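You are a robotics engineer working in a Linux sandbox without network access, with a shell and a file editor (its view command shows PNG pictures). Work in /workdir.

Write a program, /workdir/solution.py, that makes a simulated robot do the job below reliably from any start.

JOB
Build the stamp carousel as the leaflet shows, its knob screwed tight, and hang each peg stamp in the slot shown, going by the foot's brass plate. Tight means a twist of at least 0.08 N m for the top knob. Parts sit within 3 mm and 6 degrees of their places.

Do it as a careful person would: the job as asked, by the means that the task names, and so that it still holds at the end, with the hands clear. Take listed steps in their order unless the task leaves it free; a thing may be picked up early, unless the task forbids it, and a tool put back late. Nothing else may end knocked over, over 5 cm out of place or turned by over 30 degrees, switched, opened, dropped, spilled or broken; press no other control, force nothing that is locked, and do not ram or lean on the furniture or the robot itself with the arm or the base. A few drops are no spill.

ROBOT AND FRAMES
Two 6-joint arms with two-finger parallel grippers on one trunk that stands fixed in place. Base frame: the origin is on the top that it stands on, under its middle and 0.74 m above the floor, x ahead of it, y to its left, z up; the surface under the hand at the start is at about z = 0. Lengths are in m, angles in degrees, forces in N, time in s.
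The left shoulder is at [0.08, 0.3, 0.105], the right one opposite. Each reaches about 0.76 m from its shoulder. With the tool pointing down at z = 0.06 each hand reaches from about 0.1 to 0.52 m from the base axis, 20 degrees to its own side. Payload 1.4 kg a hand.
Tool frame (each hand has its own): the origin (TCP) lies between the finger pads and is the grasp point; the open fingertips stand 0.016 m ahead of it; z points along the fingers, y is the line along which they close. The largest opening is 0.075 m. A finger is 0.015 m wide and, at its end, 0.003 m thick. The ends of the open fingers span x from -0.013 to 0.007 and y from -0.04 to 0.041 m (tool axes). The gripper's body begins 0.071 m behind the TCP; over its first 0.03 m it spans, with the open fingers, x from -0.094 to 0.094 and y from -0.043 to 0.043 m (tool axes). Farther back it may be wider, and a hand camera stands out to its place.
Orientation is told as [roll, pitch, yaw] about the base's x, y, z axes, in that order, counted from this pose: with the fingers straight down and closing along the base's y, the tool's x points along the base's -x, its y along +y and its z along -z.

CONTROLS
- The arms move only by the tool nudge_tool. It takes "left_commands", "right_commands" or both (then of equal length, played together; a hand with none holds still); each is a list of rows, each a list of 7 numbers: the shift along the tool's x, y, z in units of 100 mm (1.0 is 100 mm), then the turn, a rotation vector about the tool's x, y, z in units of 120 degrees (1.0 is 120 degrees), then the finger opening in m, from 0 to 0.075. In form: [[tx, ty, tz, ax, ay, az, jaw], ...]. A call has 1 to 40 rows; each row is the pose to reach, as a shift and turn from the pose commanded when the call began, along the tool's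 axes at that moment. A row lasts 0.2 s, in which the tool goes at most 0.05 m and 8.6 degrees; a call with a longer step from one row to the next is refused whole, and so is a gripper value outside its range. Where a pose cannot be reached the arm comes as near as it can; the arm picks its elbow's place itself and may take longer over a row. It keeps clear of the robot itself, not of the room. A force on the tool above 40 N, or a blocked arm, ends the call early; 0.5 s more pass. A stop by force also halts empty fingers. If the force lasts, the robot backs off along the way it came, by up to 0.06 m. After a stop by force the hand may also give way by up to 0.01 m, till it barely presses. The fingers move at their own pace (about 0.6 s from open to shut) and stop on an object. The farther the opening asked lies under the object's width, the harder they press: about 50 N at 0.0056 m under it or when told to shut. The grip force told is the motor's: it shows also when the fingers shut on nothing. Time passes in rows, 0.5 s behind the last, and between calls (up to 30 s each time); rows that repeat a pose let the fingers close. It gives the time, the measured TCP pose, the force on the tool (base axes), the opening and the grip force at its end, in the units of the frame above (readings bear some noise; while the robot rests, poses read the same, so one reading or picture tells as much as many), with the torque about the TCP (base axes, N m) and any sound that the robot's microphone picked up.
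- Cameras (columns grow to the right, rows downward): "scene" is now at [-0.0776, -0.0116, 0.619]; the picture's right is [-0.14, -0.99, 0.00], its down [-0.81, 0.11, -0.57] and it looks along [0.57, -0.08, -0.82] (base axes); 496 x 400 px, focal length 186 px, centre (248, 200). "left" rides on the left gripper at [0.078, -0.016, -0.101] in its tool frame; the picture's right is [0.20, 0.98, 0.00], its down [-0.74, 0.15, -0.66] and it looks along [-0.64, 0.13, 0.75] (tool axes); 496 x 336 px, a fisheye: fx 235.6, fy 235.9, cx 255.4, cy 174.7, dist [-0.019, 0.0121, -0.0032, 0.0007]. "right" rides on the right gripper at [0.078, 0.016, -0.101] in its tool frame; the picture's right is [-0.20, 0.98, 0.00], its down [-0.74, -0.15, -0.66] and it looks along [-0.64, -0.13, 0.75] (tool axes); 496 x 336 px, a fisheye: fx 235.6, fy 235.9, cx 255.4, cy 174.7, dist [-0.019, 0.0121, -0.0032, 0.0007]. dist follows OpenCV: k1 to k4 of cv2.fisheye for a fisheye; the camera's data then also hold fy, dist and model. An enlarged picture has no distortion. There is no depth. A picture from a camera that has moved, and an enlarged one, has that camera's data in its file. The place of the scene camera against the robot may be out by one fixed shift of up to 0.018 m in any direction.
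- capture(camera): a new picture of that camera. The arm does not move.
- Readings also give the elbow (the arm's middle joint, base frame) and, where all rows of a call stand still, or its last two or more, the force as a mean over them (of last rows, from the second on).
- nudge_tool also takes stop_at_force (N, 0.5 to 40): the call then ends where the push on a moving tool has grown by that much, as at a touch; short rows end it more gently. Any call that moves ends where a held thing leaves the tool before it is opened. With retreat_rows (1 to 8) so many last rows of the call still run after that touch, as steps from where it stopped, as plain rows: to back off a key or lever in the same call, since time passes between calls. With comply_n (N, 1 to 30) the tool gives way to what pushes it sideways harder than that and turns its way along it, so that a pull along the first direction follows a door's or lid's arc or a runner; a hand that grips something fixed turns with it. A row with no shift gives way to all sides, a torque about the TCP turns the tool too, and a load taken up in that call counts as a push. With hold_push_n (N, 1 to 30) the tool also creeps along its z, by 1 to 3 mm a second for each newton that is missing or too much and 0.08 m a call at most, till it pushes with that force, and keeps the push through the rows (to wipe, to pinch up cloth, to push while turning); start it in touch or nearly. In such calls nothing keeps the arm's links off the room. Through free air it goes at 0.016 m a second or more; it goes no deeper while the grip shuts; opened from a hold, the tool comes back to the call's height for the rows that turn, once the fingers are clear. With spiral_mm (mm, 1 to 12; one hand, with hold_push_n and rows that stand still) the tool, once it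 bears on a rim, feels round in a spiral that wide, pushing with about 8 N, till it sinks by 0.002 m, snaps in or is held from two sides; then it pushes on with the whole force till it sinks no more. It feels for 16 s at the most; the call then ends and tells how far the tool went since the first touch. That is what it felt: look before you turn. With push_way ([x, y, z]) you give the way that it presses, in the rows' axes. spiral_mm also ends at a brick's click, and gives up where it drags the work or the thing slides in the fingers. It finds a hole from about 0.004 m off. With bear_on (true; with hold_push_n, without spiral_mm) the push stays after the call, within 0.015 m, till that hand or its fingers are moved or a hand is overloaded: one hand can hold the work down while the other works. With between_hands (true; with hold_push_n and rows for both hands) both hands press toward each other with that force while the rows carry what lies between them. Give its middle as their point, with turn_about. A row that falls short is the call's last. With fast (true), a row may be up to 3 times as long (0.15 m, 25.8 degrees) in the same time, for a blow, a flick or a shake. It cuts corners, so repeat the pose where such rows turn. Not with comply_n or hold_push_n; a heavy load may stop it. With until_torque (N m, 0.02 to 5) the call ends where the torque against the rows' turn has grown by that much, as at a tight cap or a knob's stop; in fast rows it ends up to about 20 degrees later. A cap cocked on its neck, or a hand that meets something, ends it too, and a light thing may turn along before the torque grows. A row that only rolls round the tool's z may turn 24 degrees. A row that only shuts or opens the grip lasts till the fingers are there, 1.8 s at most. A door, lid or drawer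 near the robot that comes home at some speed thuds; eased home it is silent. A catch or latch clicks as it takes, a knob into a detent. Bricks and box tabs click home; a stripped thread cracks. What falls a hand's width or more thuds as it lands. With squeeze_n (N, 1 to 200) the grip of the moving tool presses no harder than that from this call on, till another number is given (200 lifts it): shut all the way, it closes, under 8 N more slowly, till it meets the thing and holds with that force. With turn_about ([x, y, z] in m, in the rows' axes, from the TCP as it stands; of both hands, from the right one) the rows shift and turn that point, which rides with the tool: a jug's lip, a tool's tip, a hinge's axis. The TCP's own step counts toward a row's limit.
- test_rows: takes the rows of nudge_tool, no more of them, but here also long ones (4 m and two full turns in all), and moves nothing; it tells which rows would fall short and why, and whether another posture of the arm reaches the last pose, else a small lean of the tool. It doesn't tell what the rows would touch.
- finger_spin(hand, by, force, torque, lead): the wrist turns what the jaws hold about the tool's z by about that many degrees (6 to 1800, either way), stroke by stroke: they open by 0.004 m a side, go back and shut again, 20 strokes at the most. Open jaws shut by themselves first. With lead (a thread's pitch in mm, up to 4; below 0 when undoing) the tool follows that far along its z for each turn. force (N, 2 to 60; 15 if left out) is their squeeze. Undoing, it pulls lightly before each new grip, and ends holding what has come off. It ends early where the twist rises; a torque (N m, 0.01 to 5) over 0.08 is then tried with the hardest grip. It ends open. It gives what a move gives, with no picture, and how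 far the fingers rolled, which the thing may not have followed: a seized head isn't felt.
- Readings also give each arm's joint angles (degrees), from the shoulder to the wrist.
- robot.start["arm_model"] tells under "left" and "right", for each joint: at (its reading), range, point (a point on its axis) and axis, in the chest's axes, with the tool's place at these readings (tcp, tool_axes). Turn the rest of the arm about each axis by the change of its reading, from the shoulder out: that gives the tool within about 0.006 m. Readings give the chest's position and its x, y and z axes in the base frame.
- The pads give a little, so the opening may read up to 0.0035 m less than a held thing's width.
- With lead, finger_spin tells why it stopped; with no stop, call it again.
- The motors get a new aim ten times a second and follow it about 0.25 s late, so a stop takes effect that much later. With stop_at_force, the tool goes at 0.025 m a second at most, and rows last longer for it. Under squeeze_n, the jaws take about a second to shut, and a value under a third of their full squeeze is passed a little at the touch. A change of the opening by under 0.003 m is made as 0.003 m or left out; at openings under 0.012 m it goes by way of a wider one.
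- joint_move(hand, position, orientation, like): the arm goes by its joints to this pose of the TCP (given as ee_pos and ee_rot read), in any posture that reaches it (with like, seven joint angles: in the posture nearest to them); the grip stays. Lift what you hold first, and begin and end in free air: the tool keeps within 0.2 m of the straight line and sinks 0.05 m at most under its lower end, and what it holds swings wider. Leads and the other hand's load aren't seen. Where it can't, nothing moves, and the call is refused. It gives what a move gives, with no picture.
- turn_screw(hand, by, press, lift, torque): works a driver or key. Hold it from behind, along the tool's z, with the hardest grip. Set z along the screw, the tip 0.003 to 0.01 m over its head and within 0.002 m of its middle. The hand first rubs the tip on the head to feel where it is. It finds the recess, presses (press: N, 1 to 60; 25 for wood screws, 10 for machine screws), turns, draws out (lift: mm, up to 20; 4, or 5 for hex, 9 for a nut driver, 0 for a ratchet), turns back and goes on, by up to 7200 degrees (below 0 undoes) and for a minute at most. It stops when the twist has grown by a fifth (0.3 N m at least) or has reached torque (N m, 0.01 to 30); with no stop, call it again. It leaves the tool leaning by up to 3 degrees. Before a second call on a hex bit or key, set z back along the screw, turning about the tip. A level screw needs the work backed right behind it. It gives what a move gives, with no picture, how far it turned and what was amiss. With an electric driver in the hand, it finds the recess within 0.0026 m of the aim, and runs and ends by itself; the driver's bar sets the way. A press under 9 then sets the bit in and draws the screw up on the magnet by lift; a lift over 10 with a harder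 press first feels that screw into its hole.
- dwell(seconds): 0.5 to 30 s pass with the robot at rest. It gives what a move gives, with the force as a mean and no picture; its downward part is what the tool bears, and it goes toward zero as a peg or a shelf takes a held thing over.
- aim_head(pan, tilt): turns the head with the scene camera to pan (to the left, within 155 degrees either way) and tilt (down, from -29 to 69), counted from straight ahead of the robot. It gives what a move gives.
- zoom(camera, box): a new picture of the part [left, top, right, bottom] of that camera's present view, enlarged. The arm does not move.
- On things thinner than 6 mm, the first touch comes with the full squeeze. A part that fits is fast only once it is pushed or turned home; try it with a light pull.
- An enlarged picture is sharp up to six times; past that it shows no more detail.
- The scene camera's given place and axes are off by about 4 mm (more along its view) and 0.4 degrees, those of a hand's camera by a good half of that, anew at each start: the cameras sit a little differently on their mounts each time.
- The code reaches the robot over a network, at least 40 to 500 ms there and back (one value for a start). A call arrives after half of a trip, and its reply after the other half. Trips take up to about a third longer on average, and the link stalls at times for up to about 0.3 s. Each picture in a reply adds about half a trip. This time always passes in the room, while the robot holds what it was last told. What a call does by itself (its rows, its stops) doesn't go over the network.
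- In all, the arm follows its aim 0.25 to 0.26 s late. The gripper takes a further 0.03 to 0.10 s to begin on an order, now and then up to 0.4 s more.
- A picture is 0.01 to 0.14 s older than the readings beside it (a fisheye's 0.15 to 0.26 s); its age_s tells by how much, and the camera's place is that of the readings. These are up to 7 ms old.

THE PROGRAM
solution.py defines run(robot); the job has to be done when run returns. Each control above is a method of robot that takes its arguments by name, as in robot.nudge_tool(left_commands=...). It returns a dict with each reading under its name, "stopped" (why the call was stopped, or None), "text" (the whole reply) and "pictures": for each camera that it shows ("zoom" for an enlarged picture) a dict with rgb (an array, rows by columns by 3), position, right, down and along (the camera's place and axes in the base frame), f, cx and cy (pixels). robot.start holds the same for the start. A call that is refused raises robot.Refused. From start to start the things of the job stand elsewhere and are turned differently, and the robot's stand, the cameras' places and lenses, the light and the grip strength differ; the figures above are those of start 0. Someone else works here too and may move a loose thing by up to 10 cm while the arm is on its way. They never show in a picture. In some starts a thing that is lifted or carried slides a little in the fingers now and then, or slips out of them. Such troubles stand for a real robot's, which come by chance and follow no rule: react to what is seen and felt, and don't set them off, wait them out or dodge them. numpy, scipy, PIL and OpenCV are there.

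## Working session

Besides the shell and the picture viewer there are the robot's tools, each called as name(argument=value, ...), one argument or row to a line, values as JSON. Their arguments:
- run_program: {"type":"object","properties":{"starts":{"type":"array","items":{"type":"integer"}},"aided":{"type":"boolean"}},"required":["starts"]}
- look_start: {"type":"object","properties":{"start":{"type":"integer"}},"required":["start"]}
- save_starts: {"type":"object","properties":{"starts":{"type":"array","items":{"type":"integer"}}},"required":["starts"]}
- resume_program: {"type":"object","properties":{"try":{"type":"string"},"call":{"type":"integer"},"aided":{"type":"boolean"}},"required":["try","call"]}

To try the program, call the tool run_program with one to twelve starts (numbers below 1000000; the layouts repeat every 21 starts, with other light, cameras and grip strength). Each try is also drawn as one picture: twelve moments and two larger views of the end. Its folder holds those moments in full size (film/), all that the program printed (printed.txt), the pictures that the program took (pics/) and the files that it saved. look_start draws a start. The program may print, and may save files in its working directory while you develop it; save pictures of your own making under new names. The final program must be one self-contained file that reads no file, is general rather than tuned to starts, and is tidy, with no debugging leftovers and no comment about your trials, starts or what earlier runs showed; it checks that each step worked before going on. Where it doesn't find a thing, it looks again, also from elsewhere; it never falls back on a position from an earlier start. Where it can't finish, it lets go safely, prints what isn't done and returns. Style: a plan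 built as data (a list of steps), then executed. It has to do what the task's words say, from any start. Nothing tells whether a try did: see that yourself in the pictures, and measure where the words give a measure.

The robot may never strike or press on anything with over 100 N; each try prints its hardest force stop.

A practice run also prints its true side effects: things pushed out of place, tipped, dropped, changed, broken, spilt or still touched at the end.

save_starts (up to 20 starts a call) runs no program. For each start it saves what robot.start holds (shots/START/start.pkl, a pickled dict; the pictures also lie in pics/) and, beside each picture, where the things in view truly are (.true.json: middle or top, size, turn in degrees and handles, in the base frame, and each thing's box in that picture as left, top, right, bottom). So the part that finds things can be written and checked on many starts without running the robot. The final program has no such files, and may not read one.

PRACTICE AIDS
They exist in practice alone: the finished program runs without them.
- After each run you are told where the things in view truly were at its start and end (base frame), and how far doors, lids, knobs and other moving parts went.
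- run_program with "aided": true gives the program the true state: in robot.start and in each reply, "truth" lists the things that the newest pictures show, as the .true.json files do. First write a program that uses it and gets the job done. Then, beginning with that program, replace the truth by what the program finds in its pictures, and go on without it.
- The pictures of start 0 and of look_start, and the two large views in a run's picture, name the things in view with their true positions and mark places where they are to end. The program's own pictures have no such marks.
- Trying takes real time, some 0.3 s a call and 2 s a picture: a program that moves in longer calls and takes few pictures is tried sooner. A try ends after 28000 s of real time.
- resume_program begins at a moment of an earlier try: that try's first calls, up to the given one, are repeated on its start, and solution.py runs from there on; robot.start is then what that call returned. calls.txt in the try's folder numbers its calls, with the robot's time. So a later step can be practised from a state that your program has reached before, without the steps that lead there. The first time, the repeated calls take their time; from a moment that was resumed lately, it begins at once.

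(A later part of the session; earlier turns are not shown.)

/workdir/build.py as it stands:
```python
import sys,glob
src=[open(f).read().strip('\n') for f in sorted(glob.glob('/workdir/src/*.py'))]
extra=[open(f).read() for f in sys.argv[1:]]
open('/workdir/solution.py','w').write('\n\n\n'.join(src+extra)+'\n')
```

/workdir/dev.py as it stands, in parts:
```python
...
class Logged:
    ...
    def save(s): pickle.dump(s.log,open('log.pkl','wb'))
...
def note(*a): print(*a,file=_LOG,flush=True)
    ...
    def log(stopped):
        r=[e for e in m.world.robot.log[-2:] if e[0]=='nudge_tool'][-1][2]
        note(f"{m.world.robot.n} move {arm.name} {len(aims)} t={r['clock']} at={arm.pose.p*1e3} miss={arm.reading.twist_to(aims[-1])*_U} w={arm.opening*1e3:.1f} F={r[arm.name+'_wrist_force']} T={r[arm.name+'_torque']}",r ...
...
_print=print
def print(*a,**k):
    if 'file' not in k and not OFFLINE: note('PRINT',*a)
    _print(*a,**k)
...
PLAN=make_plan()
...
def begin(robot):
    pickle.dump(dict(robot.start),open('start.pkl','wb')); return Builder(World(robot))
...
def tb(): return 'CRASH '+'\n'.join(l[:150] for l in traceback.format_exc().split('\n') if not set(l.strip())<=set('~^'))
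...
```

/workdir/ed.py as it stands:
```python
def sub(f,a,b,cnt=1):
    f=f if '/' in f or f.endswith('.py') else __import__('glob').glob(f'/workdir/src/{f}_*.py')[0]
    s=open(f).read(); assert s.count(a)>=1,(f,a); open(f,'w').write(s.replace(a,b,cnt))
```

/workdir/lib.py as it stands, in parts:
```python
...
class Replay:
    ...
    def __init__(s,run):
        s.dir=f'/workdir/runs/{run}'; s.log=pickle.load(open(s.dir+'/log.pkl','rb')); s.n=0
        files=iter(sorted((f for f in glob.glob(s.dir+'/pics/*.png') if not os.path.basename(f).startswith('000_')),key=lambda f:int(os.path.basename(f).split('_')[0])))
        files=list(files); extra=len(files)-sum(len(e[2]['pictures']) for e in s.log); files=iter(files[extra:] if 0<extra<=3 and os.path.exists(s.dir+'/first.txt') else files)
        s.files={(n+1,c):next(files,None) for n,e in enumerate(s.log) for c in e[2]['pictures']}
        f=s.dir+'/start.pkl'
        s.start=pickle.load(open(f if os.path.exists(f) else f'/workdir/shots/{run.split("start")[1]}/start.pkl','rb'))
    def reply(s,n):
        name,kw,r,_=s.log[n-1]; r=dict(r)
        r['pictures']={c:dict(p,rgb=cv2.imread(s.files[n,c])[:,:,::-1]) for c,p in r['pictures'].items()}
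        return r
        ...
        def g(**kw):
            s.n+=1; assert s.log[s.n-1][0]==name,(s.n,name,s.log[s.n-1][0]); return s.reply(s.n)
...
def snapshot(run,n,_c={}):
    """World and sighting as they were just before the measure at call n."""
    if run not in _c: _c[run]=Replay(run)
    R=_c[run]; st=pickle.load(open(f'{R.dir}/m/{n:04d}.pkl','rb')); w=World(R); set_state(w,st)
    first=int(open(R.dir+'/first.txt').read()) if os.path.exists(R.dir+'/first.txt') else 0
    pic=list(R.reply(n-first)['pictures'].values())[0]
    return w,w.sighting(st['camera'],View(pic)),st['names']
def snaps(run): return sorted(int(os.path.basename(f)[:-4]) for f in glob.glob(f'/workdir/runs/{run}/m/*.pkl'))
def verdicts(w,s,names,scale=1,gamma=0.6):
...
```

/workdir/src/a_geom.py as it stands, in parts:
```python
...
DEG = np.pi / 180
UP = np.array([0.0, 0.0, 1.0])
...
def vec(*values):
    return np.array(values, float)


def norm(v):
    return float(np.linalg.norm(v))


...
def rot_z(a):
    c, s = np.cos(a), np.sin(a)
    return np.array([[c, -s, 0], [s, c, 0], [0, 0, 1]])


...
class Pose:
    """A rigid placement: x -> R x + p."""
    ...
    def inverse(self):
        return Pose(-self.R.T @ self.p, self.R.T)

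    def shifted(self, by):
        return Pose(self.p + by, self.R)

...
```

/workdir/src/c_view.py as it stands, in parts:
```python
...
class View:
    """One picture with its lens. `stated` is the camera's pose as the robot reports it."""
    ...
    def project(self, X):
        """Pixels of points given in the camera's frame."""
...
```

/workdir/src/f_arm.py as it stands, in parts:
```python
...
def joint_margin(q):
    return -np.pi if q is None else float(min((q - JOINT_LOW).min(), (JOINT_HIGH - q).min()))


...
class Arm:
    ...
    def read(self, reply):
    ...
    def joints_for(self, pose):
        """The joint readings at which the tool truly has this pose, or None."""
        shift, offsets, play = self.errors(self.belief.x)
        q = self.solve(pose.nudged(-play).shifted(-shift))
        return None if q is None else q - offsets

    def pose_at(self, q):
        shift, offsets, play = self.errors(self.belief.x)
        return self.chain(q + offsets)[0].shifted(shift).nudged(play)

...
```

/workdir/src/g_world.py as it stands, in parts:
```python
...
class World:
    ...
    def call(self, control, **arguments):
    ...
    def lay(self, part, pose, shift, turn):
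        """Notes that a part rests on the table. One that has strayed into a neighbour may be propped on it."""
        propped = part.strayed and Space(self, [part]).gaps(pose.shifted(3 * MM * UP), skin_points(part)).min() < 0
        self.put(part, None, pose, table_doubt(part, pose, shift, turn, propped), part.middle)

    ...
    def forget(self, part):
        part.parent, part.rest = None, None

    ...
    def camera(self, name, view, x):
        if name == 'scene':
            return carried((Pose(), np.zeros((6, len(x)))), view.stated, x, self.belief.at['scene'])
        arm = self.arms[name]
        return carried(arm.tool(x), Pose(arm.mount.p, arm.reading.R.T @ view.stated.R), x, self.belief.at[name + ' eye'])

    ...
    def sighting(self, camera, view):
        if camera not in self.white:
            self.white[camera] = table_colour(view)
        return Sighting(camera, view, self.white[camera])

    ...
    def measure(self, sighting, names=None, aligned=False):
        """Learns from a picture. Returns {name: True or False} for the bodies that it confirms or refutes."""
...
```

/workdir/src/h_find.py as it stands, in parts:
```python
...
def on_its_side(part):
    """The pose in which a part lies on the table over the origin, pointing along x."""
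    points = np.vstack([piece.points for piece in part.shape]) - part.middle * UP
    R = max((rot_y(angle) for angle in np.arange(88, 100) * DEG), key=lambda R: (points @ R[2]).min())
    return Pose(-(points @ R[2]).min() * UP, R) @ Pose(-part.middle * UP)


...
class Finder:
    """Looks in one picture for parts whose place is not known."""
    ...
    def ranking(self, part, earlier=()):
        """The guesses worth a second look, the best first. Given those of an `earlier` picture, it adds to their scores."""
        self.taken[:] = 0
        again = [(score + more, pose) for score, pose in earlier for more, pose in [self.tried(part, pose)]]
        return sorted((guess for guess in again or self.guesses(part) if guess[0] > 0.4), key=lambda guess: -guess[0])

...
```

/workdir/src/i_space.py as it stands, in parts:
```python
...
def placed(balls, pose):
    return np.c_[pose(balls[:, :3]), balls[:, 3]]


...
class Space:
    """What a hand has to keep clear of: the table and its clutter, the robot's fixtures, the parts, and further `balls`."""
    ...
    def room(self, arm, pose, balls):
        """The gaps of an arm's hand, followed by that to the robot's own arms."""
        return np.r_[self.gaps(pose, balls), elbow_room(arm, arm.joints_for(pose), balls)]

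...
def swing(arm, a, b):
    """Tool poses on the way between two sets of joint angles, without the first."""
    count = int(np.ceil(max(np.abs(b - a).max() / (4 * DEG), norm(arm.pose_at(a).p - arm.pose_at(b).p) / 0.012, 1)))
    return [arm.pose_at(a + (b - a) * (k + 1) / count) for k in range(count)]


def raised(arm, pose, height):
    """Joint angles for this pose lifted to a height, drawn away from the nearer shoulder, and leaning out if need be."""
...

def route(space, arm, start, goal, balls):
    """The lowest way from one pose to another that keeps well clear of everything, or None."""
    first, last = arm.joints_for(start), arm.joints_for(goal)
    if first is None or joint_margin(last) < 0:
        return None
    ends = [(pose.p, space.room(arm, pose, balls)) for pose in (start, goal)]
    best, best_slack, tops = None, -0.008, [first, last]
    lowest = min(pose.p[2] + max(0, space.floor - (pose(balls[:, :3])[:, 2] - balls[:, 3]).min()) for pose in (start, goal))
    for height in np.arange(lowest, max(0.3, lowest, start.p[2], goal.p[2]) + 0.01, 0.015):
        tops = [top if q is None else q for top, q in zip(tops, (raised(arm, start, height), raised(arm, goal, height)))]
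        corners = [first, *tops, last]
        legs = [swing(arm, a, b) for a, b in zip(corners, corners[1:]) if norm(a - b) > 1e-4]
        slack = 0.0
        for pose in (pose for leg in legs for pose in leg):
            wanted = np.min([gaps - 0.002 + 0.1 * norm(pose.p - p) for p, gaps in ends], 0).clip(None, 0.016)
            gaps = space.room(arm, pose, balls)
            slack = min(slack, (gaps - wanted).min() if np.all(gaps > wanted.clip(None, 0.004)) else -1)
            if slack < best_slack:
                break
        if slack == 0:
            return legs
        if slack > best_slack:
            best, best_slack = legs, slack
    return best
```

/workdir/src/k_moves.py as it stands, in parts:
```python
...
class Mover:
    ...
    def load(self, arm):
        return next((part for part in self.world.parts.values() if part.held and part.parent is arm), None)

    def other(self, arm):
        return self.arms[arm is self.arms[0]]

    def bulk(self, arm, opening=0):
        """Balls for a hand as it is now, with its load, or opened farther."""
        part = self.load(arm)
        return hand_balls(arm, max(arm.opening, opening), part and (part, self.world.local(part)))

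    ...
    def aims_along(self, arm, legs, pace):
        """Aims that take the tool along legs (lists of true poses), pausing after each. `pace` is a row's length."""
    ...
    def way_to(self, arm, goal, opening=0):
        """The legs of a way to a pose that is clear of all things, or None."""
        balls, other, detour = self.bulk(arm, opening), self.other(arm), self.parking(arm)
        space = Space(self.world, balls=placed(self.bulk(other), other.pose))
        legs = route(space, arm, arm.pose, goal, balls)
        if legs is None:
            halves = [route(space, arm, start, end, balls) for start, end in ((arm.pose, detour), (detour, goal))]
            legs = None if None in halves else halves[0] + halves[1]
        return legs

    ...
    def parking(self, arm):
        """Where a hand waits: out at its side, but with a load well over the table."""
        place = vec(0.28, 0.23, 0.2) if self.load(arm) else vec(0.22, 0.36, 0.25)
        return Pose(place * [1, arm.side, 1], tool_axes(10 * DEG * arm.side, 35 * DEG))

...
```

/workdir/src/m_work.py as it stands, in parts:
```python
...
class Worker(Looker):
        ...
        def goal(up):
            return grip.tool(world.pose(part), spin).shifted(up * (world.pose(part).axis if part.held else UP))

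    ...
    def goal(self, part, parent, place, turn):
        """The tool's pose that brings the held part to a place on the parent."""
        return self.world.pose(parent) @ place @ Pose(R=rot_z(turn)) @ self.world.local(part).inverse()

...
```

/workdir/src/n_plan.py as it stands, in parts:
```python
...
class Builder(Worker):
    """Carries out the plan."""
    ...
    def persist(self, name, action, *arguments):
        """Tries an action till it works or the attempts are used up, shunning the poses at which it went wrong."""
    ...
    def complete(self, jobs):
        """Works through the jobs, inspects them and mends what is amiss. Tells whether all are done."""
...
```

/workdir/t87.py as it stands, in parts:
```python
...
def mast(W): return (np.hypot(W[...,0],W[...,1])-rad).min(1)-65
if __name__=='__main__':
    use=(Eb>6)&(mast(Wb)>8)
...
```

```bash
cd /workdir && cat slips.py; python3 slips.py 024 025 028 030 036 037 040
```

```text
import glob,re,sys,json,numpy as np,pickle
for d in sorted(sum((glob.glob(f'runs/{a}_start*') for a in sys.argv[1:]),[])):
    L=open(d+'/dev.txt').read().split('\n')
    for i,l in enumerate(L):
        if 'has slipped' in l:
            name=l.split(': ')[1].split()[0]; mv=L[i-1]; at=re.search(r'at=\[(.*?)\]',mv).group(1).split()
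            k=max(j for j in range(i) if L[j].startswith('=====')); frm=re.search(r'at \[(.*?)\]',L[k]).group(1).split()
            nm=sum(' move ' in x for x in L[k:i]); ww=[j for j in range(k,i) if ' move ' in L[j] and float(re.search(r'w=([\d.]+)',L[j]).group(1))<28.5]
            land=next((re.search(name+r':([\d.]+)@\[(.*?)\]\[(.*?)\]',x) for x in L[i:] if x.startswith('find') and re.search(name+r':[\d.]+@',x)),None)
            print(d[5:],name,'from',frm[:2],'move',len(ww),mv.split()[3],'slip at',at,'->',land and (land.group(1),land.group(2).split()[:2],land.group(3).split()[2]))
025_start11 yellow from ['198.2', '253.'] move 3 24 slip at ['286.7', '113.3', '233.9'] -> ('0.91', ['480.9', '51.1'], '-0.1')
025_start11 yellow from ['479.9', '51.1'] move 3 27 slip at ['178.', '-72.', '162.9'] -> ('0.99', ['212.5', '-219.3'], '-0.1')
025_start17 lwheel from ['425.8', '-178.4'] move 3 18 slip at ['423.6', '-183.5', '177.3'] -> ('1.00', ['431.5', '-175.9'], '1.')
025_start19 lwheel from ['425.', '-196.2'] move 3 21 slip at ['417.9', '-196.8', '187.6'] -> ('1.00', ['430.9', '-194.5'], '1.')
028_start13 red from ['155.5', '76.7'] move 3 12 slip at ['197.3', '45.8', '118.9'] -> ('0.95', ['157.7', '99.'], '-0.1')
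028_start13 red from ['157.8', '98.6'] move 3 11 slip at ['176.5', '12.9', '117.1'] -> ('0.99', ['242.8', '159.1'], '-0.1')
028_start13 red from ['242.8', '159.1'] move 3 22 slip at ['241.6', '163.9', '84.7'] -> ('0.97', ['282.7', '135.'], '-0.1')
028_start13 red from ['282.7', '135.'] move 2 6 slip at ['285.8', '131.8', '64.6'] -> ('0.97', ['270.2', '110.8'], '-0.1')
028_start13 pink from ['321.3', '299.9'] move 3 16 slip at ['318.7', '291.9', '129.9'] -> ('0.96', ['296.4', '277.9'], '-0.1')
028_start19 pink from ['310.9', '282.5'] move 2 6 slip at ['308.4', '283.8', '92.9'] -> ('0.95', ['291.5', '281.2'], '-0.1')
028_start33 white from ['271.4', '-230.5'] move 3 15 slip at ['274.4', '-39.2', '180.7'] -> ('0.77', ['317.', '-86.'], '-0.1')
028_start38 sleeve1 from ['386.3', '162.6'] move 3 15 slip at ['386.6', '162.2', '177.5'] -> ('0.98', ['368.8', '98.3'], '0.')
030_start25 sleeve2 from ['506.5', '-21.3'] move 3 14 slip at ['500.1', '-23.6', '191.9'] -> ('0.69', ['267.3', '71.1'], '0.')
030_start26 black from ['344.4', '-309.4'] move 3 6 slip at ['340.2', '-309.7', '86.7'] -> ('1.00', ['343.7', '-309.5'], '1.')
030_start29 knob from ['464.1', '5.8'] move 3 23 slip at ['295.3', '-13.2', '192.3'] -> None
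030_start31 collar1 from ['430.6', '241.7'] move 2 6 slip at ['424.8', '240.9', '54.'] -> ('1.00', ['431.4', '241.5'], '1.')
030_start37 pink from ['207.1', '252.8'] move 3 11 slip at ['235.4', '206.5', '122.5'] -> ('0.93', ['255.3', '256.6'], '-0.1')
036_start43 knob from ['369.5', '289.8'] move 43 9 slip at ['283.9', '232.3', '204.2'] -> None
036_start44 black from ['245.', '-309.5'] move 3 6 slip at ['245.4', '-301.5', '85.6'] -> ('0.97', ['236.7', '-311.3'], '-0.1')
036_start54 purple from ['215.6', '187.6'] move 3 14 slip at ['228.4', '171.2', '122.'] -> ('0.94', ['167.9', '185.2'], '-0.1')
036_start54 pink from ['301.1', '289.1'] move 3 20 slip at ['286.4', '187.9', '110.7'] -> ('1.00', ['251.1', '184.4'], '-0.1')
040_start73 brown from ['214.6', '-250.4'] move 3 21 slip at ['221.5', '-241.3', '200.2'] -> ('0.97', ['270.', '-239.2'], '-0.1')
040_start73 brown from ['269.7', '-239.2'] move 3 20 slip at ['185.3', '-60.8', '136.7'] -> ('0.97', ['128.5', '46.1'], '-0.1')
040_start73 collar1 from ['428.8', '239.7'] move 3 19 slip at ['425.5', '240.2', '183.2'] -> None
040_start77 yellow from ['175.1', '277.8'] move 3 24 slip at ['289.1', '198.8', '222.3'] -> ('0.78', ['470.3', '260.3'], '-0.1')
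040_start77 yellow from ['472.1', '259.5'] move 3 25 slip at ['470.4', '285.9', '164.7'] -> ('1.00', ['416.7', '291.6'], '-0.1')
040_start81 orange from ['328.1', '281.6'] move 3 26 slip at ['359.9', '131.6', '220.4'] -> ('0.94', ['234.5', '166.8'], '-0.1')
040_start81 swheel from ['159.6', '-60.'] move 2 6 slip at ['155.4', '-57.8', '64.'] -> ('0.99', ['159.6', '-60.5'], '1.')
040_start81 collar2 from ['403.8', '290.9'] move 3 26 slip at ['392.9', '204.6', '175.5'] -> ('1.00', ['417.5', '201.'], '1.')
```

```bash
cd /workdir && cat > p44.py <<'E'
from ed import sub
s=open('src/i_space.py').read(); s=s[:s.index('def route(')]+'''def late_climbs(arm, low, near, far):
    """Corners (joint angles) of ways that keep to the height of `low` under a part of the swing from `near` to `far`."""
    height = arm.pose_at(low).p[2]
    for share in (0.7, 0.55, 0.4, 0.25, 0.1) if arm.pose_at(near).p[2] > height + 0.02 else ():
        over = arm.pose_at(near + share * (far - near))
        under = arm.joints_for(over.shifted((height - over.p[2]) * UP))
        if joint_margin(under) > 3 * DEG:
            yield low, under, near + (share + 0.15) * (far - near), far


def route(space, arm, start, goal, balls, loaded):
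    """The lowest way from one pose to another that keeps well clear of everything, or None. A load climbs as late as it can."""
    first, last = arm.joints_for(start), arm.joints_for(goal)
    if first is None or joint_margin(last) < 0:
        return None
    ends = [(pose.p, space.room(arm, pose, balls)) for pose in (start, goal)]

    def way_by(corners, least):
        legs = [swing(arm, a, b) for a, b in zip((first, *corners), (*corners, last)) if norm(a - b) > 1e-4]
        slack = 0.0
        for pose in (pose for leg in legs for pose in leg):
            wanted = np.min([gaps - 0.002 + 0.1 * norm(pose.p - p) for p, gaps in ends], 0).clip(None, 0.016)
            gaps = space.room(arm, pose, balls)
            slack = min(slack, (gaps - wanted).min() if np.all(gaps > wanted.clip(None, 0.004)) else -1)
            if slack < least:
                break
        return slack, legs

    best, best_slack, tops, low = None, -0.008, [first, last], None
    lowest = min(pose.p[2] + max(0, space.floor - (pose(balls[:, :3])[:, 2] - balls[:, 3]).min()) for pose in (start, goal))
    for height in np.arange(lowest, max(0.3, lowest, start.p[2], goal.p[2]) + 0.01, 0.015):
        tops = [top if q is None else q for top, q in zip(tops, (raised(arm, start, height), raised(arm, goal, height)))]
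        low = tops[0] if low is None else low
        slack, legs = way_by(tops, best_slack)
        if slack == 0:
            lower = (way_by(corners, 0) for corners in late_climbs(arm, low, *tops) if loaded)
            return next((legs for slack, legs in lower if slack == 0), legs)
        if slack > best_slack:
            best, best_slack = legs, slack
    return best
'''; open('src/i_space.py','w').write(s)
sub('k','''        balls, other, detour = self.bulk(arm, opening), self.other(arm), self.parking(arm)
        space = Space(self.world, balls=placed(self.bulk(other), other.pose))
        legs = route(space, arm, arm.pose, goal, balls)
        if legs is None:
            halves = [route(space, arm, start, end, balls) for start, end in ((arm.pose, detour), (detour, goal))]
''','''        balls, loaded, other, detour = self.bulk(arm, opening), bool(self.load(arm)), self.other(arm), self.parking(arm)
        space = Space(self.world, balls=placed(self.bulk(other), other.pose))
        legs = route(space, arm, arm.pose, goal, balls, loaded)
        if legs is None:
            halves = [route(space, arm, start, end, balls, loaded) for start, end in ((arm.pose, detour), (detour, goal))]
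''')
sub('k','vec(0.28, 0.23, 0.2) if','vec(0.28, 0.23, 0.15) if')
E
python3 p44.py; grep -n "route(" src/*.py | cut -c1-150; cat > t98.py <<'E'
# carry profiles: state at the first look after each carry; start pose from the log
from lib import *
import re
_lc=late_climbs
for run in sys.argv[1:]:
    L=open(f'runs/{run}/dev.txt').read().split('\n'); R=Replay(run)
    for i,l in enumerate(L):
        if not l.startswith('====='): continue
        name,side=l.split()[1:3]; j=next((j for j in range(i,len(L)) if ' held '+name in L[j] and 'full' in L[j] or 'PRINT' in L[j]),None)
        if j is None or 'PRINT' in L[j]: continue
        n=int(L[j].split()[0]); w,s,_=snapshot(run,n); k=Builder(w); arm=w.arms[side]; goal=arm.pose
        mv=[x for x in L[i:j] if ' move '+side in x]; shut=next(a for a,x in enumerate(mv) if R.log[int(x.split()[0])-1][1].get('squeeze_n'))
        arm.read(R.log[int(mv[shut+1].split()[0])-1][2]); out=[]
        for late_climbs in ((lambda *a:()),_lc):
            t=time.time(); legs=k.way_to(arm,goal); t=time.time()-t
            if legs is None: out.append('none'); continue
            arm.command=arm.reading; z=np.array([a.p[2] for a in k.aims_along(arm,legs,0.03)])*1e3
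            out.append(f'{t:.1f}s rows {len(z):2d} mean {z.mean():.0f} high {np.sum(z>140):2d} '+' '.join(f'{leg[-1].p[2]*1e3:.0f}' for leg in legs))
        print(f'{name:8s} {out[0]:50s} | {out[1]}')
E
python3 t98.py 040_start78 040_start82
```

```text
src/i_space.py:169:def route(space, arm, start, goal, balls, loaded):
src/k_moves.py:101:        legs = route(space, arm, arm.pose, goal, balls, loaded)
src/k_moves.py:103:            halves = [route(space, arm, start, end, balls, loaded) for start, end in ((arm.pose, detour), (detour, goal))]
collar1  0.1s rows 19 mean 172 high 16 185 185 177          | 0.1s rows 19 mean 172 high 16 185 185 177
sleeve2  0.1s rows 15 mean 159 high  9 102 102 196 199      | 0.1s rows 15 mean 159 high  9 102 102 196 199
lwheel   0.1s rows 18 mean 149 high 11 85 85 190 190 184    | 0.1s rows 18 mean 149 high 11 85 85 190 190 184
green    0.1s rows 22 mean 137 high 13 115 115 146 145 120  | 0.1s rows 22 mean 137 high 13 115 115 146 145 120
teal     0.0s rows 14 mean 132 high  3 130 130 120          | 0.0s rows 14 mean 132 high  3 130 130 120
red      0.0s rows 13 mean 129 high  0 130 130 124          | 0.0s rows 13 mean 129 high  0 130 130 124
orange   0.1s rows 20 mean 136 high 10 114 114 153 144 116  | 0.1s rows 20 mean 136 high 10 114 114 153 144 116
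blue     0.0s rows 15 mean 121 high  0 115 122              | 0.0s rows 15 mean 121 high  0 115 122
yellow   0.1s rows 26 mean 169 high 15 115 115 231 190 118  | 0.1s rows 26 mean 169 high 15 115 115 231 190 118
pink     0.0s rows 16 mean 132 high  0 130 130 123          | 0.0s rows 16 mean 132 high  0 130 130 123
purple   0.0s rows 10 mean 120 high  0 115 120              | 0.0s rows 10 mean 120 high  0 115 120
sleeve1  0.1s rows 18 mean 170 high 12 101 101 206 206 201  | 0.1s rows 18 mean 170 high 12 101 101 206 206 201
swheel   0.1s rows 16 mean 147 high 10 85 85 173 185        | 0.1s rows 16 mean 147 high 10 85 85 173 185
brown    0.1s rows 20 mean 161 high 13 110 110 192 185 178  | 0.1s rows 20 mean 161 high 13 110 110 192 185 178
white    0.0s rows 12 mean 153 high  9 109 173              | 0.0s rows 12 mean 153 high  9 109 173
black    0.0s rows 14 mean 151 high 10 109 171              | 0.0s rows 14 mean 151 high 10 109 171
grey     0.0s rows 18 mean 164 high 14 110 174              | 0.0s rows 18 mean 164 high 14 110 174
collar2  0.1s rows 21 mean 134 high 10 80 80 185 185 175    | 0.1s rows 21 mean 134 high 10 80 80 185 185 175
knob     0.1s rows 14 mean 172 high 11 192 192 187          | 0.1s rows 14 mean 172 high 11 192 192 187
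knob     0.1s rows 25 mean 146 high 15 88 88 185 163 89     | 0.1s rows 25 mean 146 high 15 88 88 185 163 89
collar2  0.1s rows 20 mean 133 high  9 80 80 185 185 177    | 0.1s rows 20 mean 133 high  9 80 80 185 185 177
sleeve1  0.1s rows 18 mean 173 high 12 102 102 209 207 201  | 0.1s rows 18 mean 173 high 12 102 102 209 207 201
lwheel   0.1s rows 19 mean 147 high 11 86 86 189 191 183    | 0.1s rows 19 mean 147 high 11 86 86 189 191 183
green    0.1s rows 17 mean 131 high  0 130 130 118          | 0.1s rows 17 mean 131 high  0 130 130 118
teal     0.1s rows 19 mean 186 high 15 205 205 120          | 0.1s rows 19 mean 186 high 15 205 205 120
red      0.0s rows 12 mean 122 high  0 116 124              | 0.0s rows 12 mean 122 high  0 116 124
blue     0.0s rows 15 mean 131 high  2 115 121              | 0.0s rows 15 mean 131 high  2 115 121
orange   0.1s rows 27 mean 175 high 17 114 114 225 219 119  | 0.2s rows 27 mean 175 high 17 114 114 225 219 119
purple   0.0s rows 14 mean 126 high  0 115 120              | 0.0s rows 14 mean 126 high  0 115 120
pink     0.0s rows 12 mean 122 high  0 115 120              | 0.0s rows 12 mean 122 high  0 115 120
yellow   0.1s rows 35 mean 143 high 17 115 115 180 160 120  | 0.1s rows 35 mean 143 high 17 115 115 180 160 120
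sleeve2  0.1s rows 16 mean 160 high  9 102 102 200 202      | 0.1s rows 16 mean 160 high  9 102 102 200 202
swheel   0.1s rows 16 mean 178 high 14 190 190 185          | 0.1s rows 16 mean 178 high 14 190 190 185
white    0.1s rows 15 mean 149 high  8 109 109 177 175      | 0.1s rows 15 mean 149 high  8 109 109 177 175
grey     0.1s rows 20 mean 153 high 11 111 111 186 186 176  | 0.1s rows 20 mean 153 high 11 111 111 186 186 176
brown    0.1s rows 23 mean 161 high 14 109 109 214 184 171  | 0.1s rows 23 mean 161 high 14 109 109 214 184 171
black    0.0s rows 19 mean 155 high 14 110 176              | 0.0s rows 19 mean 155 high 14 110 176
collar1  0.1s rows 21 mean 136 high 10 79 79 186 184 176    | 0.1s rows 21 mean 136 high 10 79 79 186 184 176
knob     0.1s rows 18 mean 144 high  9 89 89 178 189        | 0.1s rows 18 mean 144 high  9 89 89 178 189
```

```bash
cd /workdir && sed -i 's/^import re/import re,lib/; s/for late_climbs in ((lambda/for lib.late_climbs in ((lambda/' t98.py && cat >> t98.py <<'E'
        if out[0][5:]==out[1][5:] and legs[0][-1].p[2]>0.16:
            print('    start',arm.pose.p*1e3,'goal',goal.p*1e3); sp=Space(w); balls=k.bulk(arm)
            def dbg(arm,low,near,far):
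                print('    low',arm.pose_at(low).p*1e3,'near',arm.pose_at(near).p*1e3)
                for c in _lc(arm,low,near,far):
                    print('     ',[ (round(min(sp.room(arm,p,balls).min() for p in swing(arm,a,b))*1e3)) for a,b in zip(c,c[1:])],arm.pose_at(c[1]).p*1e3); yield c
            lib.late_climbs=dbg; k.way_to(arm,goal)
E
python3 t98.py 040_start78 040_start82 | grep -A7 -B1 "start \["; python3 t98.py 040_start81 | head -30
```

```text
collar1  0.1s rows 19 mean 172 high 16 185 185 177          | 0.1s rows 19 mean 172 high 16 185 185 177
    start [402.01 268.82  55.65] goal [339.31  34.58 176.83]
    low [402.01 268.82  79.5 ] near [402.01 268.82 184.5 ]
      [10, 29, 22] [376.2  102.58  79.5 ]
      [10, 29, 22] [388.79 138.1   79.5 ]
      [10, 30, 22] [397.47 174.05  79.5 ]
      [10, 22, 22] [402.28 210.    79.5 ]
      [14, 22, 22] [403.33 245.54  79.5 ]
sleeve2  0.1s rows 12 mean 179 high 10 177 199              | 0.1s rows 15 mean 159 high  9 102 102 196 199
--
knob     0.1s rows 14 mean 172 high 11 192 192 187          | 0.1s rows 14 mean 172 high 11 192 192 187
    start [446.33 -25.7   61.23] goal [343.47  24.2  186.53]
    low [446.33 -25.7   87.04] near [446.33 -25.7  192.04]
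      [-7, -7, 22] [375.83  13.25  87.04]
      [-8, -2, 22] [391.63   6.45  87.04]
      [-6, -4, 22] [407.09  -1.2   87.04]
      [2, 5, 22] [422.18  -9.71  87.04]
      [11, 18, 22] [436.83 -19.04  87.04]
knob     0.1s rows 23 mean 157 high 17 163 163 89           | 0.1s rows 25 mean 146 high 15 88 88 185 163 89
--
teal     0.1s rows 19 mean 186 high 15 205 205 120          | 0.1s rows 19 mean 186 high 15 205 205 120
    start [224.01  68.23  91.34] goal [438.6   54.06 120.35]
    low [224.01  68.23 114.97] near [224.01  68.23 204.97]
      [-7, 6, 30] [372.76  41.79 114.97]
      [-6, -4, 30] [339.34  41.3  114.97]
      [1, -4, 20] [306.33  44.4  114.97]
      [1, 12, 20] [274.24  50.85 114.97]
      [6, 13, 20] [243.52  60.36 114.97]
red      0.0s rows 12 mean 122 high  0 116 124              | 0.0s rows 12 mean 122 high  0 116 124
--
swheel   0.1s rows 16 mean 178 high 14 190 190 185          | 0.1s rows 16 mean 178 high 14 190 190 185
    start [201.7  -53.44  61.92] goal [341.58  35.15 185.2 ]
    low [201.7  -53.44  85.42] near [201.7  -53.44 190.42]
      [-6, -6, 25] [303.26   2.7   85.42]
      [-6, 0, 24] [282.79 -11.71  85.42]
      [-6, -2, 21] [261.54 -24.85  85.42]
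      [2, 3, 21] [239.6  -36.7   85.42]
      [13, 17, 21] [217.04 -47.2   85.42]
white    0.0s rows 13 mean 167 high 11 154 175              | 0.1s rows 15 mean 149 high  8 109 109 177 175
collar1  0.1s rows 18 mean 170 high 15 184 184 178          | 0.1s rows 20 mean 135 high 10 79 79 187 184 178
sleeve2  0.1s rows 14 mean 181 high 12 178 203              | 0.1s rows 16 mean 151 high  8 103 103 201 203
lwheel   0.1s rows 19 mean 179 high 17 190 190 183          | 0.1s rows 20 mean 149 high 12 85 85 190 190 183
green    0.0s rows 21 mean 151 high 15 159 159 116          | 0.1s rows 21 mean 151 high 15 159 159 116
blue     0.0s rows 12 mean 121 high  0 115 119              | 0.0s rows 12 mean 121 high  0 115 119
teal     0.1s rows 21 mean 191 high 17 221 221 117          | 0.1s rows 22 mean 178 high 15 116 116 228 221 117
red      0.0s rows 15 mean 133 high  0 130 130 126          | 0.0s rows 15 mean 133 high  0 130 130 126
orange   0.0s rows 19 mean 107 high  0 87 128               | 0.0s rows 19 mean 107 high  0 87 128
purple   0.0s rows 13 mean 121 high  0 115 120              | 0.0s rows 13 mean 121 high  0 115 120
pink     0.1s rows 21 mean 153 high 16 160 160 120          | 0.1s rows 22 mean 138 high 10 115 115 164 160 120
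yellow   0.1s rows 29 mean 187 high 24 175 190 120          | 0.2s rows 31 mean 160 high 16 115 115 224 190 120
sleeve1  0.1s rows 18 mean 192 high 16 206 206 199          | 0.1s rows 19 mean 166 high 12 101 101 206 206 199
swheel   0.1s rows 14 mean 170 high 12 161 186              | 0.1s rows 16 mean 155 high 10 86 86 174 186
brown    0.1s rows 21 mean 203 high 20 214 214 178          | 0.1s rows 23 mean 180 high 16 109 109 227 214 178
white    0.1s rows 15 mean 172 high 14 169 171              | 0.1s rows 17 mean 145 high  8 109 109 179 171
black    0.0s rows 16 mean 154 high 11 109 173              | 0.0s rows 16 mean 154 high 11 109 173
grey     0.0s rows 18 mean 166 high 14 109 173              | 0.0s rows 18 mean 166 high 14 109 173
collar2  0.1s rows 19 mean 171 high 16 185 185 175          | 0.1s rows 20 mean 141 high 11 80 80 185 185 175
knob     0.1s rows 21 mean 181 high 19 193 193 188          | 0.2s rows 22 mean 158 high 15 88 88 190 193 188
```

```bash
cd /workdir && sed -n 62,78p runs/039_start73/calls.txt | cut -c1-110; cat > exp18.py <<'E'
def run(robot):
    robot=Logged(robot)
    try:
        robot.start=pickle.load(open('/workdir/runs/040_start73/start.pkl','rb')); k=begin(robot); w=k.world
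        open('first.txt','w').write('0')
        w.call('dwell',seconds=0.5)
        for a in k.arms: a.command=a.reading
        w.parts['collar2'].last_place=vec(0.3,0,0.18)
        k.persist('finding the parts',k.get_ready); k.persist('making room',k.make_room,PLAN)
        k.complete(PLAN[0]); k.persist('clearing the hands',k.wind_up)
    except Exception: note(tb()); _print('CRASH')
    finally: robot.save()
E
python3 build.py dev.py exp18.py
```

```text
62 108.8 s nudge_tool
63 110.3 s nudge_tool
64 112.4 s nudge_tool
65 114.2 s nudge_tool
66 118.5 s nudge_tool
67 120.2 s dwell
68 121.7 s nudge_tool
69 123.9 s nudge_tool
70 127.8 s nudge_tool
71 128.0 s zoom
72 128.2 s zoom
73 128.5 s zoom
74 128.7 s zoom
75 129.0 s zoom
76 129.2 s zoom
77 140.1 s nudge_tool
78 140.3 s capture
```

resume_program(
  try="039_start73",
  call=70,
)

```text
start 73: the program ran to its end; ended at 638 s after 175 calls; force stops 0; side effects: none; picture: runs/041_start73/film.png
truly, at the start (base frame, m): carousel foot middle [0.316, 0.014, 0.073], turned -82.0 degrees; brass collar middle [0.471, 0.193, 0.004], turned -172.0 degrees; spindle sleeve middle [0.394, 0.187, 0.018], turned -172.0 degrees; large slotted wheel middle [0.418, -0.178, 0.009], turned -86.0 degrees; spindle sleeve middle [0.346, 0.189, 0.018], turned -179.0 degrees; small slotted wheel middle [0.169, -0.058, 0.009], turned -108.0 degrees; brass collar middle [0.423, 0.237, 0.004], turned -153.0 degrees; large red peg stamp middle [0.154, 0.118, 0.027], turned 177.0 degrees; large orange peg stamp middle [0.336, 0.234, 0.027], turned -174.0 degrees; large yellow peg stamp middle [0.173, 0.215, 0.027], turned -163.0 degrees; large green peg stamp middle [0.358, 0.13, 0.027], turned 149.0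 degrees; large teal peg stamp middle [0.252, 0.115, 0.027], turned -156.0 degrees; large blue peg stamp middle [0.198, 0.057, 0.027], turned -172.0 degrees; large purple peg stamp middle [0.227, 0.251, 0.027], turned 162.0 degrees; large pink peg stamp middle [0.237, 0.171, 0.027], turned -145.0 degrees; small white peg stamp middle [0.266, -0.216, 0.024], turned 168.0 degrees
truly, at the end (base frame, m): carousel foot middle [0.316, 0.014, 0.073], turned -82.0 degrees; brass collar middle [0.293, 0.287, 0.013], turned 8.0 degrees; spindle sleeve middle [0.394, 0.187, 0.018], turned -172.0 degrees; large slotted wheel middle [0.418, -0.178, 0.009], turned -86.0 degrees; spindle sleeve middle [0.346, 0.189, 0.018], turned -179.0 degrees; small slotted wheel middle [0.169, -0.058, 0.009], turned -108.0 degrees; brass collar middle [0.316, 0.015, 0.016], turned 125.0 degrees; large red peg stamp middle [0.154, 0.118, 0.027], turned 177.0 degrees; large orange peg stamp middle [0.336, 0.234, 0.027], turned -174.0 degrees; large yellow peg stamp middle [0.173, 0.215, 0.027], turned -163.0 degrees; large green peg stamp middle [0.358, 0.13, 0.027], turned 149.0 degrees; large teal peg stamp middle [0.252, 0.115, 0.027], turned -156.0 degrees; large blue peg stamp middle [0.198, 0.057, 0.027], turned -172.0 degrees; large purple peg stamp middle [0.227, 0.251, 0.027], turned 162.0 degrees; large pink peg stamp middle [0.237, 0.171, 0.027], turned -145.0 degrees; small white peg stamp middle [0.266, -0.216, 0.024], turned 168.0 degrees
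making room: collar2 is not under the hand
```

```bash
cd /workdir && grep -v " move \| see " runs/041_start73/dev.txt | cut -c1-330 | sed 's/foot:.*collar1/… collar1/' | head -70
```

```text
  rank collar2 0.41@[503.3 385.3  13. ][ 0.6 -0.8  0. ] 0.41@[503.6 385.5  13. ][-0.6  0.8  0. ]
find scene zoom … collar1:0.96 collar2:0.43 sleeve1:0.95 sleeve2:0.95 knob:0.94
  rank collar2 0.54@[275.7  26.   25. ][ 1.  -0.1  0. ] 0.53@[275.7  26.1  25. ][ 1.  -0.2  0. ] 0.53@[275.8  26.1  25. ][-1.   0.1  0. ]
find left  collar2:0.59
find left zoom collar2:0.35
  rank collar2 0.63@[343.4  36.8  25. ][-0.8 -0.6  0. ] 0.62@[343.3  36.9  25. ][0.8 0.6 0. ] 0.40@[333.1  50.5  25. ][-0.8 -0.6  0. ]
find left zoom collar2:0.68
  rank collar2 0.48@[286.9  28.3  25. ][-0.9 -0.4  0. ] 0.47@[287.6  28.8  25. ][-1.  -0.3  0. ] 0.47@[287.3  28.5  25. ][1.  0.3 0. ]
find left  collar2:0.53
find left zoom collar2:0.35
find left  collar2:0.37
find left  collar2:0.39
  rank collar2 0.63@[277.2  24.1  25. ][-1.   0.1  0. ] 0.63@[277.3  24.1  25. ][-1.   0.1  0. ] 0.63@[277.2  24.1  25. ][ 1.  -0.1  0. ]
find left  collar2:0.68
  rank collar2 0.49@[277.6  23.5  25. ][-1.  -0.1  0. ] 0.47@[277.5  23.5  25. ][1.  0.1 0. ]
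find left zoom collar2:0.54
  rank collar2 0.47@[275.1  -5.8  25. ][-1.  -0.3  0. ] 0.47@[275.1  -5.5  25. ][1.  0.3 0. ] 0.41@[274.  -4.  25.][-1. -0.  0.]
find right  collar2:0.52
find right zoom collar2:0.35
  rank collar2 0.54@[287.5  -6.7  25. ][-1.   0.2  0. ] 0.51@[287.3  -6.5  25. ][ 1.  -0.3  0. ] 0.51@[287.3  -6.5  25. ][-1.   0.3  0. ]
find right  collar2:0.59
find right zoom collar2:0.44
find right  collar2:0.06
  rank collar2 0.49@[268.3  13.6  25. ][ 1. -0.  0.] 0.43@[268.3  13.6  25. ][-1.   0.1  0. ] 0.43@[268.6  14.   25. ][-1.  -0.1  0. ]
find right  collar2:0.54
find right zoom collar2:0.31
  rank collar2 0.57@[276.8  -2.7  25. ][-0.9 -0.3  0. ] 0.54@[276.6  -2.1  25. ][0.9 0.4 0. ] 0.52@[276.9  -2.   25. ][1.  0.2 0. ]
find right  collar2:0.62
find right zoom collar2:0.38
  rank collar2 0.52@[426.  391.6  13. ][-0.6  0.8  0. ] 0.51@[426.2 391.8  13. ][ 0.6 -0.8  0. ]
find scene zoom collar2:0.52
find left  collar2:0.33
  rank collar2 0.54@[276.1  26.2  25. ][-1.   0.1  0. ] 0.53@[276.1  26.2  25. ][ 1.  -0.1  0. ] 0.53@[276.2  25.8  25. ][ 1. -0.  0.]
find left  collar2:0.59
find left zoom collar2:0.35
  rank collar2 0.52@[287.   27.6  25. ][-0.9 -0.4  0. ] 0.52@[287.1  27.7  25. ][0.9 0.4 0. ] 0.52@[287.6  27.2  25. ][1.  0.3 0. ]
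find left  collar2:0.57
find left zoom collar2:0.36
  rank collar2 0.41@[484.9 402.2  13.3][-0.9 -0.4  0. ]
find left  collar2:0.41
find left zoom collar2:0.23
  rank collar2 0.44@[354.8  33.5  16. ][0. 0. 1.]
find left  collar2:0.47
  rank collar2 0.49@[342.8  37.4  25. ][0.8 0.6 0. ] 0.49@[342.8  37.4  25. ][-0.8 -0.6  0. ] 0.49@[342.8  37.4  25. ][0.8 0.6 0. ]
find left zoom collar2:0.54
  rank collar2 0.63@[277.4  23.8  25. ][-1.   0.1  0. ] 0.63@[277.4  23.8  25. ][ 1.  -0.1  0. ] 0.62@[277.4  23.7  25. ][ 1.  -0.1  0. ]
find left  collar2:0.68
  rank collar2 0.50@[277.6  23.2  25. ][-1.  -0.1  0. ] 0.49@[277.6  23.2  25. ][-1.  -0.1  0. ] 0.48@[277.5  23.3  25. ][1.  0.1 0. ]
find left zoom collar2:0.55
  rank collar2 0.49@[275.4  -5.6  25. ][-1.  -0.3  0. ] 0.49@[275.3  -5.7  25. ][1.  0.3 0. ] 0.45@[277.3  -3.9  25. ][0.4 0.9 0. ]
find right  collar2:0.54
find right zoom collar2:0.33
  rank collar2 0.54@[287.4  -6.2  25. ][-1.   0.2  0. ] 0.52@[287.2  -6.   25. ][ 1.  -0.3  0. ] 0.51@[287.2  -6.3  25. ][-1.   0.3  0. ]
find right  collar2:0.59
find right zoom collar2:0.45
find right  collar2:0.08
  rank collar2 0.40@[269.5  13.3  25. ][-1.  -0.2  0. ]
find right  collar2:0.45
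find right zoom collar2:0.35
  rank collar2 0.59@[276.7  -2.3  25. ][-1.  -0.3  0. ] 0.51@[276.6  -1.7  25. ][1.  0.2 0. ] 0.50@[276.2  -2.1  25. ][-0.9 -0.5  0. ]
find right  collar2:0.64
find right zoom collar2:0.37
  rank collar2 0.52@[343.   37.4  25. ][-0.8 -0.6  0. ] 0.51@[343.   37.4  25. ][0.8 0.6 0. ] 0.51@[343.1  37.4  25. ][-0.8 -0.5  0. ]
find left  collar2:0.57
  rank collar2 0.46@[343.3  37.8  25. ][0.8 0.7 0. ] 0.44@[343.3  37.7  25. ][-0.8 -0.7  0. ]
find left zoom collar2:0.51
  rank collar2 0.61@[342.5  36.5  25. ][0.8 0.6 0. ] 0.61@[342.5  36.5  25. ][-0.8 -0.6  0. ]
find left  collar2:0.66
  rank collar2 0.64@[342.5  37.1  25. ][0.8 0.6 0. ] 0.63@[342.5  37.1  25. ][-0.8 -0.6  0. ] 0.52@[342.1  37.   25. ][-0.8 -0.5  0. ]
find left zoom collar2:0.69
```

```bash
cd /workdir && grep -n -A14 "0.64@\[342.5" runs/041_start73/dev.txt | cut -c1-250; grep -n -B3 "0.46@\[343.3\|0.63@\[343.4\|0.61@\[342.5" runs/041_start73/dev.txt | grep " see \| move" | cut -c1-100; ls runs/041_start73/pics | grep png | tr '\n' ' ' | cut -c1-1500
```

```text
130:  rank collar2 0.64@[342.5  37.1  25. ][0.8 0.6 0. ] 0.63@[342.5  37.1  25. ][-0.8 -0.6  0. ] 0.52@[342.1  37.   25. ][-0.8 -0.5  0. ]
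131-find left zoom collar2:0.69
132-85 move left 12 t=409.3 at=[306.   88.6  88.9] miss=[ 1.1  0.8 -1.2  0.2 -0.1  0.5] w=74.5 F=[0.1, 0.0, 0.6] T=[0.01, -0.01, -0.03]  
133-86 see left full n=348 low= dtool=[ 0.1  1.  -0.3 -0.  -0.  -0. ]
134-  rank collar2 0.62@[342.7  37.7  25. ][0.8 0.6 0. ] 0.61@[343.   37.4  25. ][-0.8 -0.6  0. ] 0.52@[275.9  24.7  25. ][ 1. -0.  0.]
135-find left  collar2:0.67
136-  rank collar2 0.51@[344.8  38.6  25. ][0.7 0.7 0. ] 0.51@[344.9  38.6  25. ][-0.7 -0.7  0. ]
137-find left zoom collar2:0.56
138-find left zoom collar2:0.37
139-89 move left 5 t=422.1 at=[262.8  64.7  88.2] miss=[ 0.4 -0.5 -0.1  0.1  0.2 -0.6] w=74.5 F=[0.3, -0.5, -0.7] T=[0.01, -0.02, 0.01]  
140-90 see left full n=366 low= dtool=[ 0.8  0.7 -0.9  0.2 -0.1  0. ]
141-  rank collar2 0.45@[277.6  24.9  25. ][ 1.  -0.2  0. ] 0.43@[277.9  24.9  25. ][-1.   0.2  0. ] 0.43@[278.1  24.9  25. ][ 1.  -0.3  0. ]
142-find left  collar2:0.50
143-find left zoom collar2:0.40
144-92 move left 15 t=434.6 at=[221.8 361.7 248.9] miss=[-2.6 -2.6  1.9 -0.3  0.1 -0.3] w=74.5 F=[0.3, 0.6, -0.8] T=[-0.01, -0.03, 0.02]  
121-80 see left full n=237 low= dtool=[ 1.  -0.  -0.   0.1 -0.  -0.2]
126-82 move left 16 t=397.5 at=[356.9  81.5  88.4] miss=[ 0.9 -0.  -0.4 -0.2  0.1 -0.3] w=74.5 F=[-0
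127-83 see left full n=262 low= dtool=[1.1 1.4 0.4 0.2 0.  0.1]
091_scene.png 092_zoom.png 093_zoom.png 094_zoom.png 095_zoom.png 096_zoom.png 097_zoom.png 100_left.png 101_zoom.png 103_zoom.png 105_left.png 106_zoom.png 109_left.png 112_left.png 115_left.png 116_zoom.png 120_right.png 121_zoom.png 124_right.png 125_zoom.png 128_right.png 130_right.png 131_zoom.png 134_right.png 135_zoom.png 137_zoom.png 138_zoom.png 139_zoom.png 140_zoom.png 141_zoom.png 142_zoom.png 145_left.png 147_left.png 148_zoom.png 151_left.png 152_zoom.png 155_left.png 156_zoom.png 158_left.png 159_zoom.png 162_left.png 163_zoom.png 166_right.png 167_zoom.png 170_right.png 171_zoom.png 173_right.png 176_right.png 177_zoom.png 179_right.png 180_zoom.png 184_left.png 185_zoom.png 187_left.png 188_zoom.png 191_left.png 192_zoom.png 193_zoom.png 195_left.png 196_zoom.png 200_right.png 201_zoom.png 203_right.png 207_left.png 208_zoom.png 210_left.png 211_zoom.png 213_left.png 214_zoom.png 219_left.png 220_zoom.png 222_zoom.png 223_zoom.png 224_zoom.png 225_zoom.png 226_zoom.png 227_zoom.png 230_left.png 232_left.png 234_left.png 235_zoom.png 237_left.png 241_left.png 243_zoom.png 251_left.png 252_zoom.png 258_left.png 261_left.png 263_zoom.png 269_left.png 270_zoom.png 272_zoom.png 278_zoom.png 283_left.png 284_zoom.png 
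```

```bash
cd /workdir && cat > t99.py <<'E'
from lib import *
run='041_start73'; R=Replay(run); ims=[]
for n in (76,80,83,86):
    pass
def st(n):
    m=max(k for k in snaps(run) if k<=n and R.log[k-1][0]=='capture'); w,s,_=snapshot(run,m); w.measure(s)
    return w,(s if m==n else w.sighting(s.camera,View(R.reply(n)['pictures']['zoom'])))
if __name__=='__main__':
  print([(i+1,e[0][:4]) for i,e in enumerate(R.log) if 8<i<16 or 78<i<92])
  for n in map(int,sys.argv[1:]):
    w,z=st(n); c=w.parts['collar2']; w.forget(c); c.last_place=0*UP
    F=Finder(w,z,vec(.343,.037)[:,None]+vec(-.045,.045)); g=F.ranking(c); print(n,[(round(s,2),(p(c.middle*UP)*1e3).round()) for s,p in g[:2]])
    p=g[0][1] if g else Pose([.343,.037,.012],rot_z(0.64))@on_its_side(c)
    w.lay(c,p,0,0); im=verdicts(w,z,['collar2']); raw=(255*(z.view.rgb[:,:,::-1]/255.)**0.6).astype('u1')
    u=z.view.project(w.camera(z.camera,z.view,w.belief.x)[0].inverse()(p(c.middle*UP))); M=np.array([[1.6,0,180-1.6*u[0]],[0,1.6,180-1.6*u[1]]])
    ims.append(np.vstack([cv2.warpAffine(i,M,(360,360)) for i in (raw,im)]))
  cv2.imwrite('o.png',np.hstack(ims))
E
python3 t99.py 14 81 84 87
```

```text
[(10, 'nudg'), (11, 'capt'), (12, 'zoom'), (13, 'zoom'), (14, 'nudg'), (15, 'capt'), (16, 'zoom'), (80, 'capt'), (81, 'zoom'), (82, 'nudg'), (83, 'capt'), (84, 'zoom'), (85, 'nudg'), (86, 'capt'), (87, 'zoom'), (88, 'zoom'), (89, 'nudg'), (90, 'capt'), (91, 'zoom'), (92, 'nudg')]Traceback (most recent call last):
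  File "/workdir/t99.py", line 11, in <module>
    w,z=st(n); c=w.parts['collar2']; w.forget(c); c.last_place=0*UP
        ~~^^^
  File "/workdir/t99.py", line 7, in st
    return w,(s if m==n else w.sighting(s.camera,View(R.reply(n)['pictures']['zoom'])))
                                                      ~~~~~~~~~~~~~~~~~~~~~~^^^^^^^^
KeyError: 'zoom'
```

View /workdir/o.png

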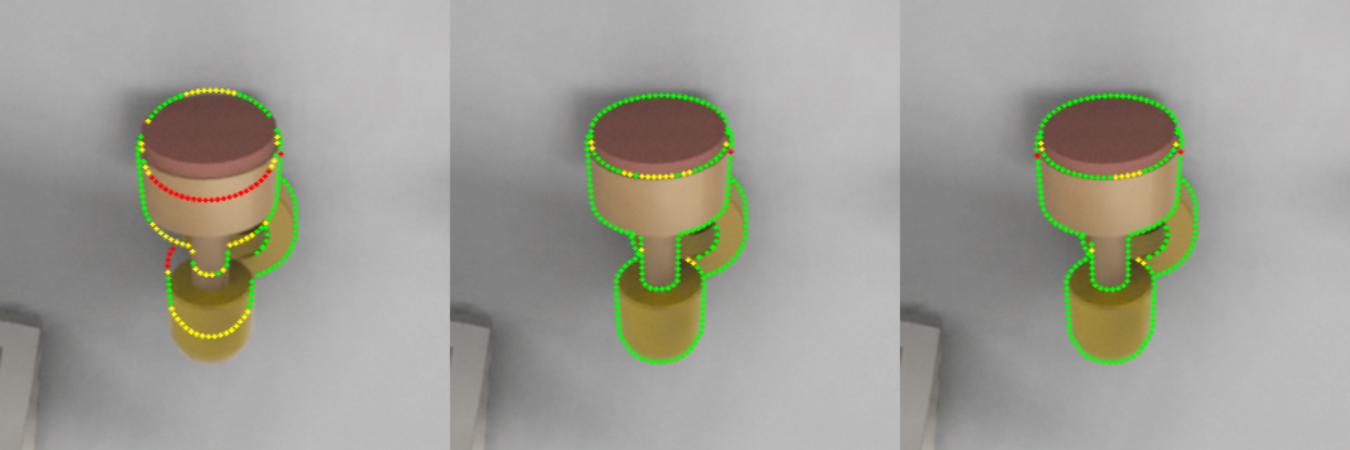

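```bash
cd /workdir && python3 t99.py 13 81 84 87
```

```text
[(10, 'nudg'), (11, 'capt'), (12, 'zoom'), (13, 'zoom'), (14, 'nudg'), (15, 'capt'), (16, 'zoom'), (80, 'capt'), (81, 'zoom'), (82, 'nudg'), (83, 'capt'), (84, 'zoom'), (85, 'nudg'), (86, 'capt'), (87, 'zoom'), (88, 'zoom'), (89, 'nudg'), (90, 'capt'), (91, 'zoom'), (92, 'nudg')]
13 [(np.float64(0.51), array([349.,  30.,  25.])), (np.float64(0.5), array([349.,  30.,  25.]))]
81 [(np.float64(0.46), array([343.,  38.,  25.])), (np.float64(0.45), array([343.,  38.,  25.]))]
84 [(np.float64(0.59), array([343.,  37.,  25.])), (np.float64(0.53), array([342.,  37.,  25.]))]
87 [(np.float64(0.47), array([344.,  38.,  25.])), (np.float64(0.46), array([344.,  38.,  25.]))]
```

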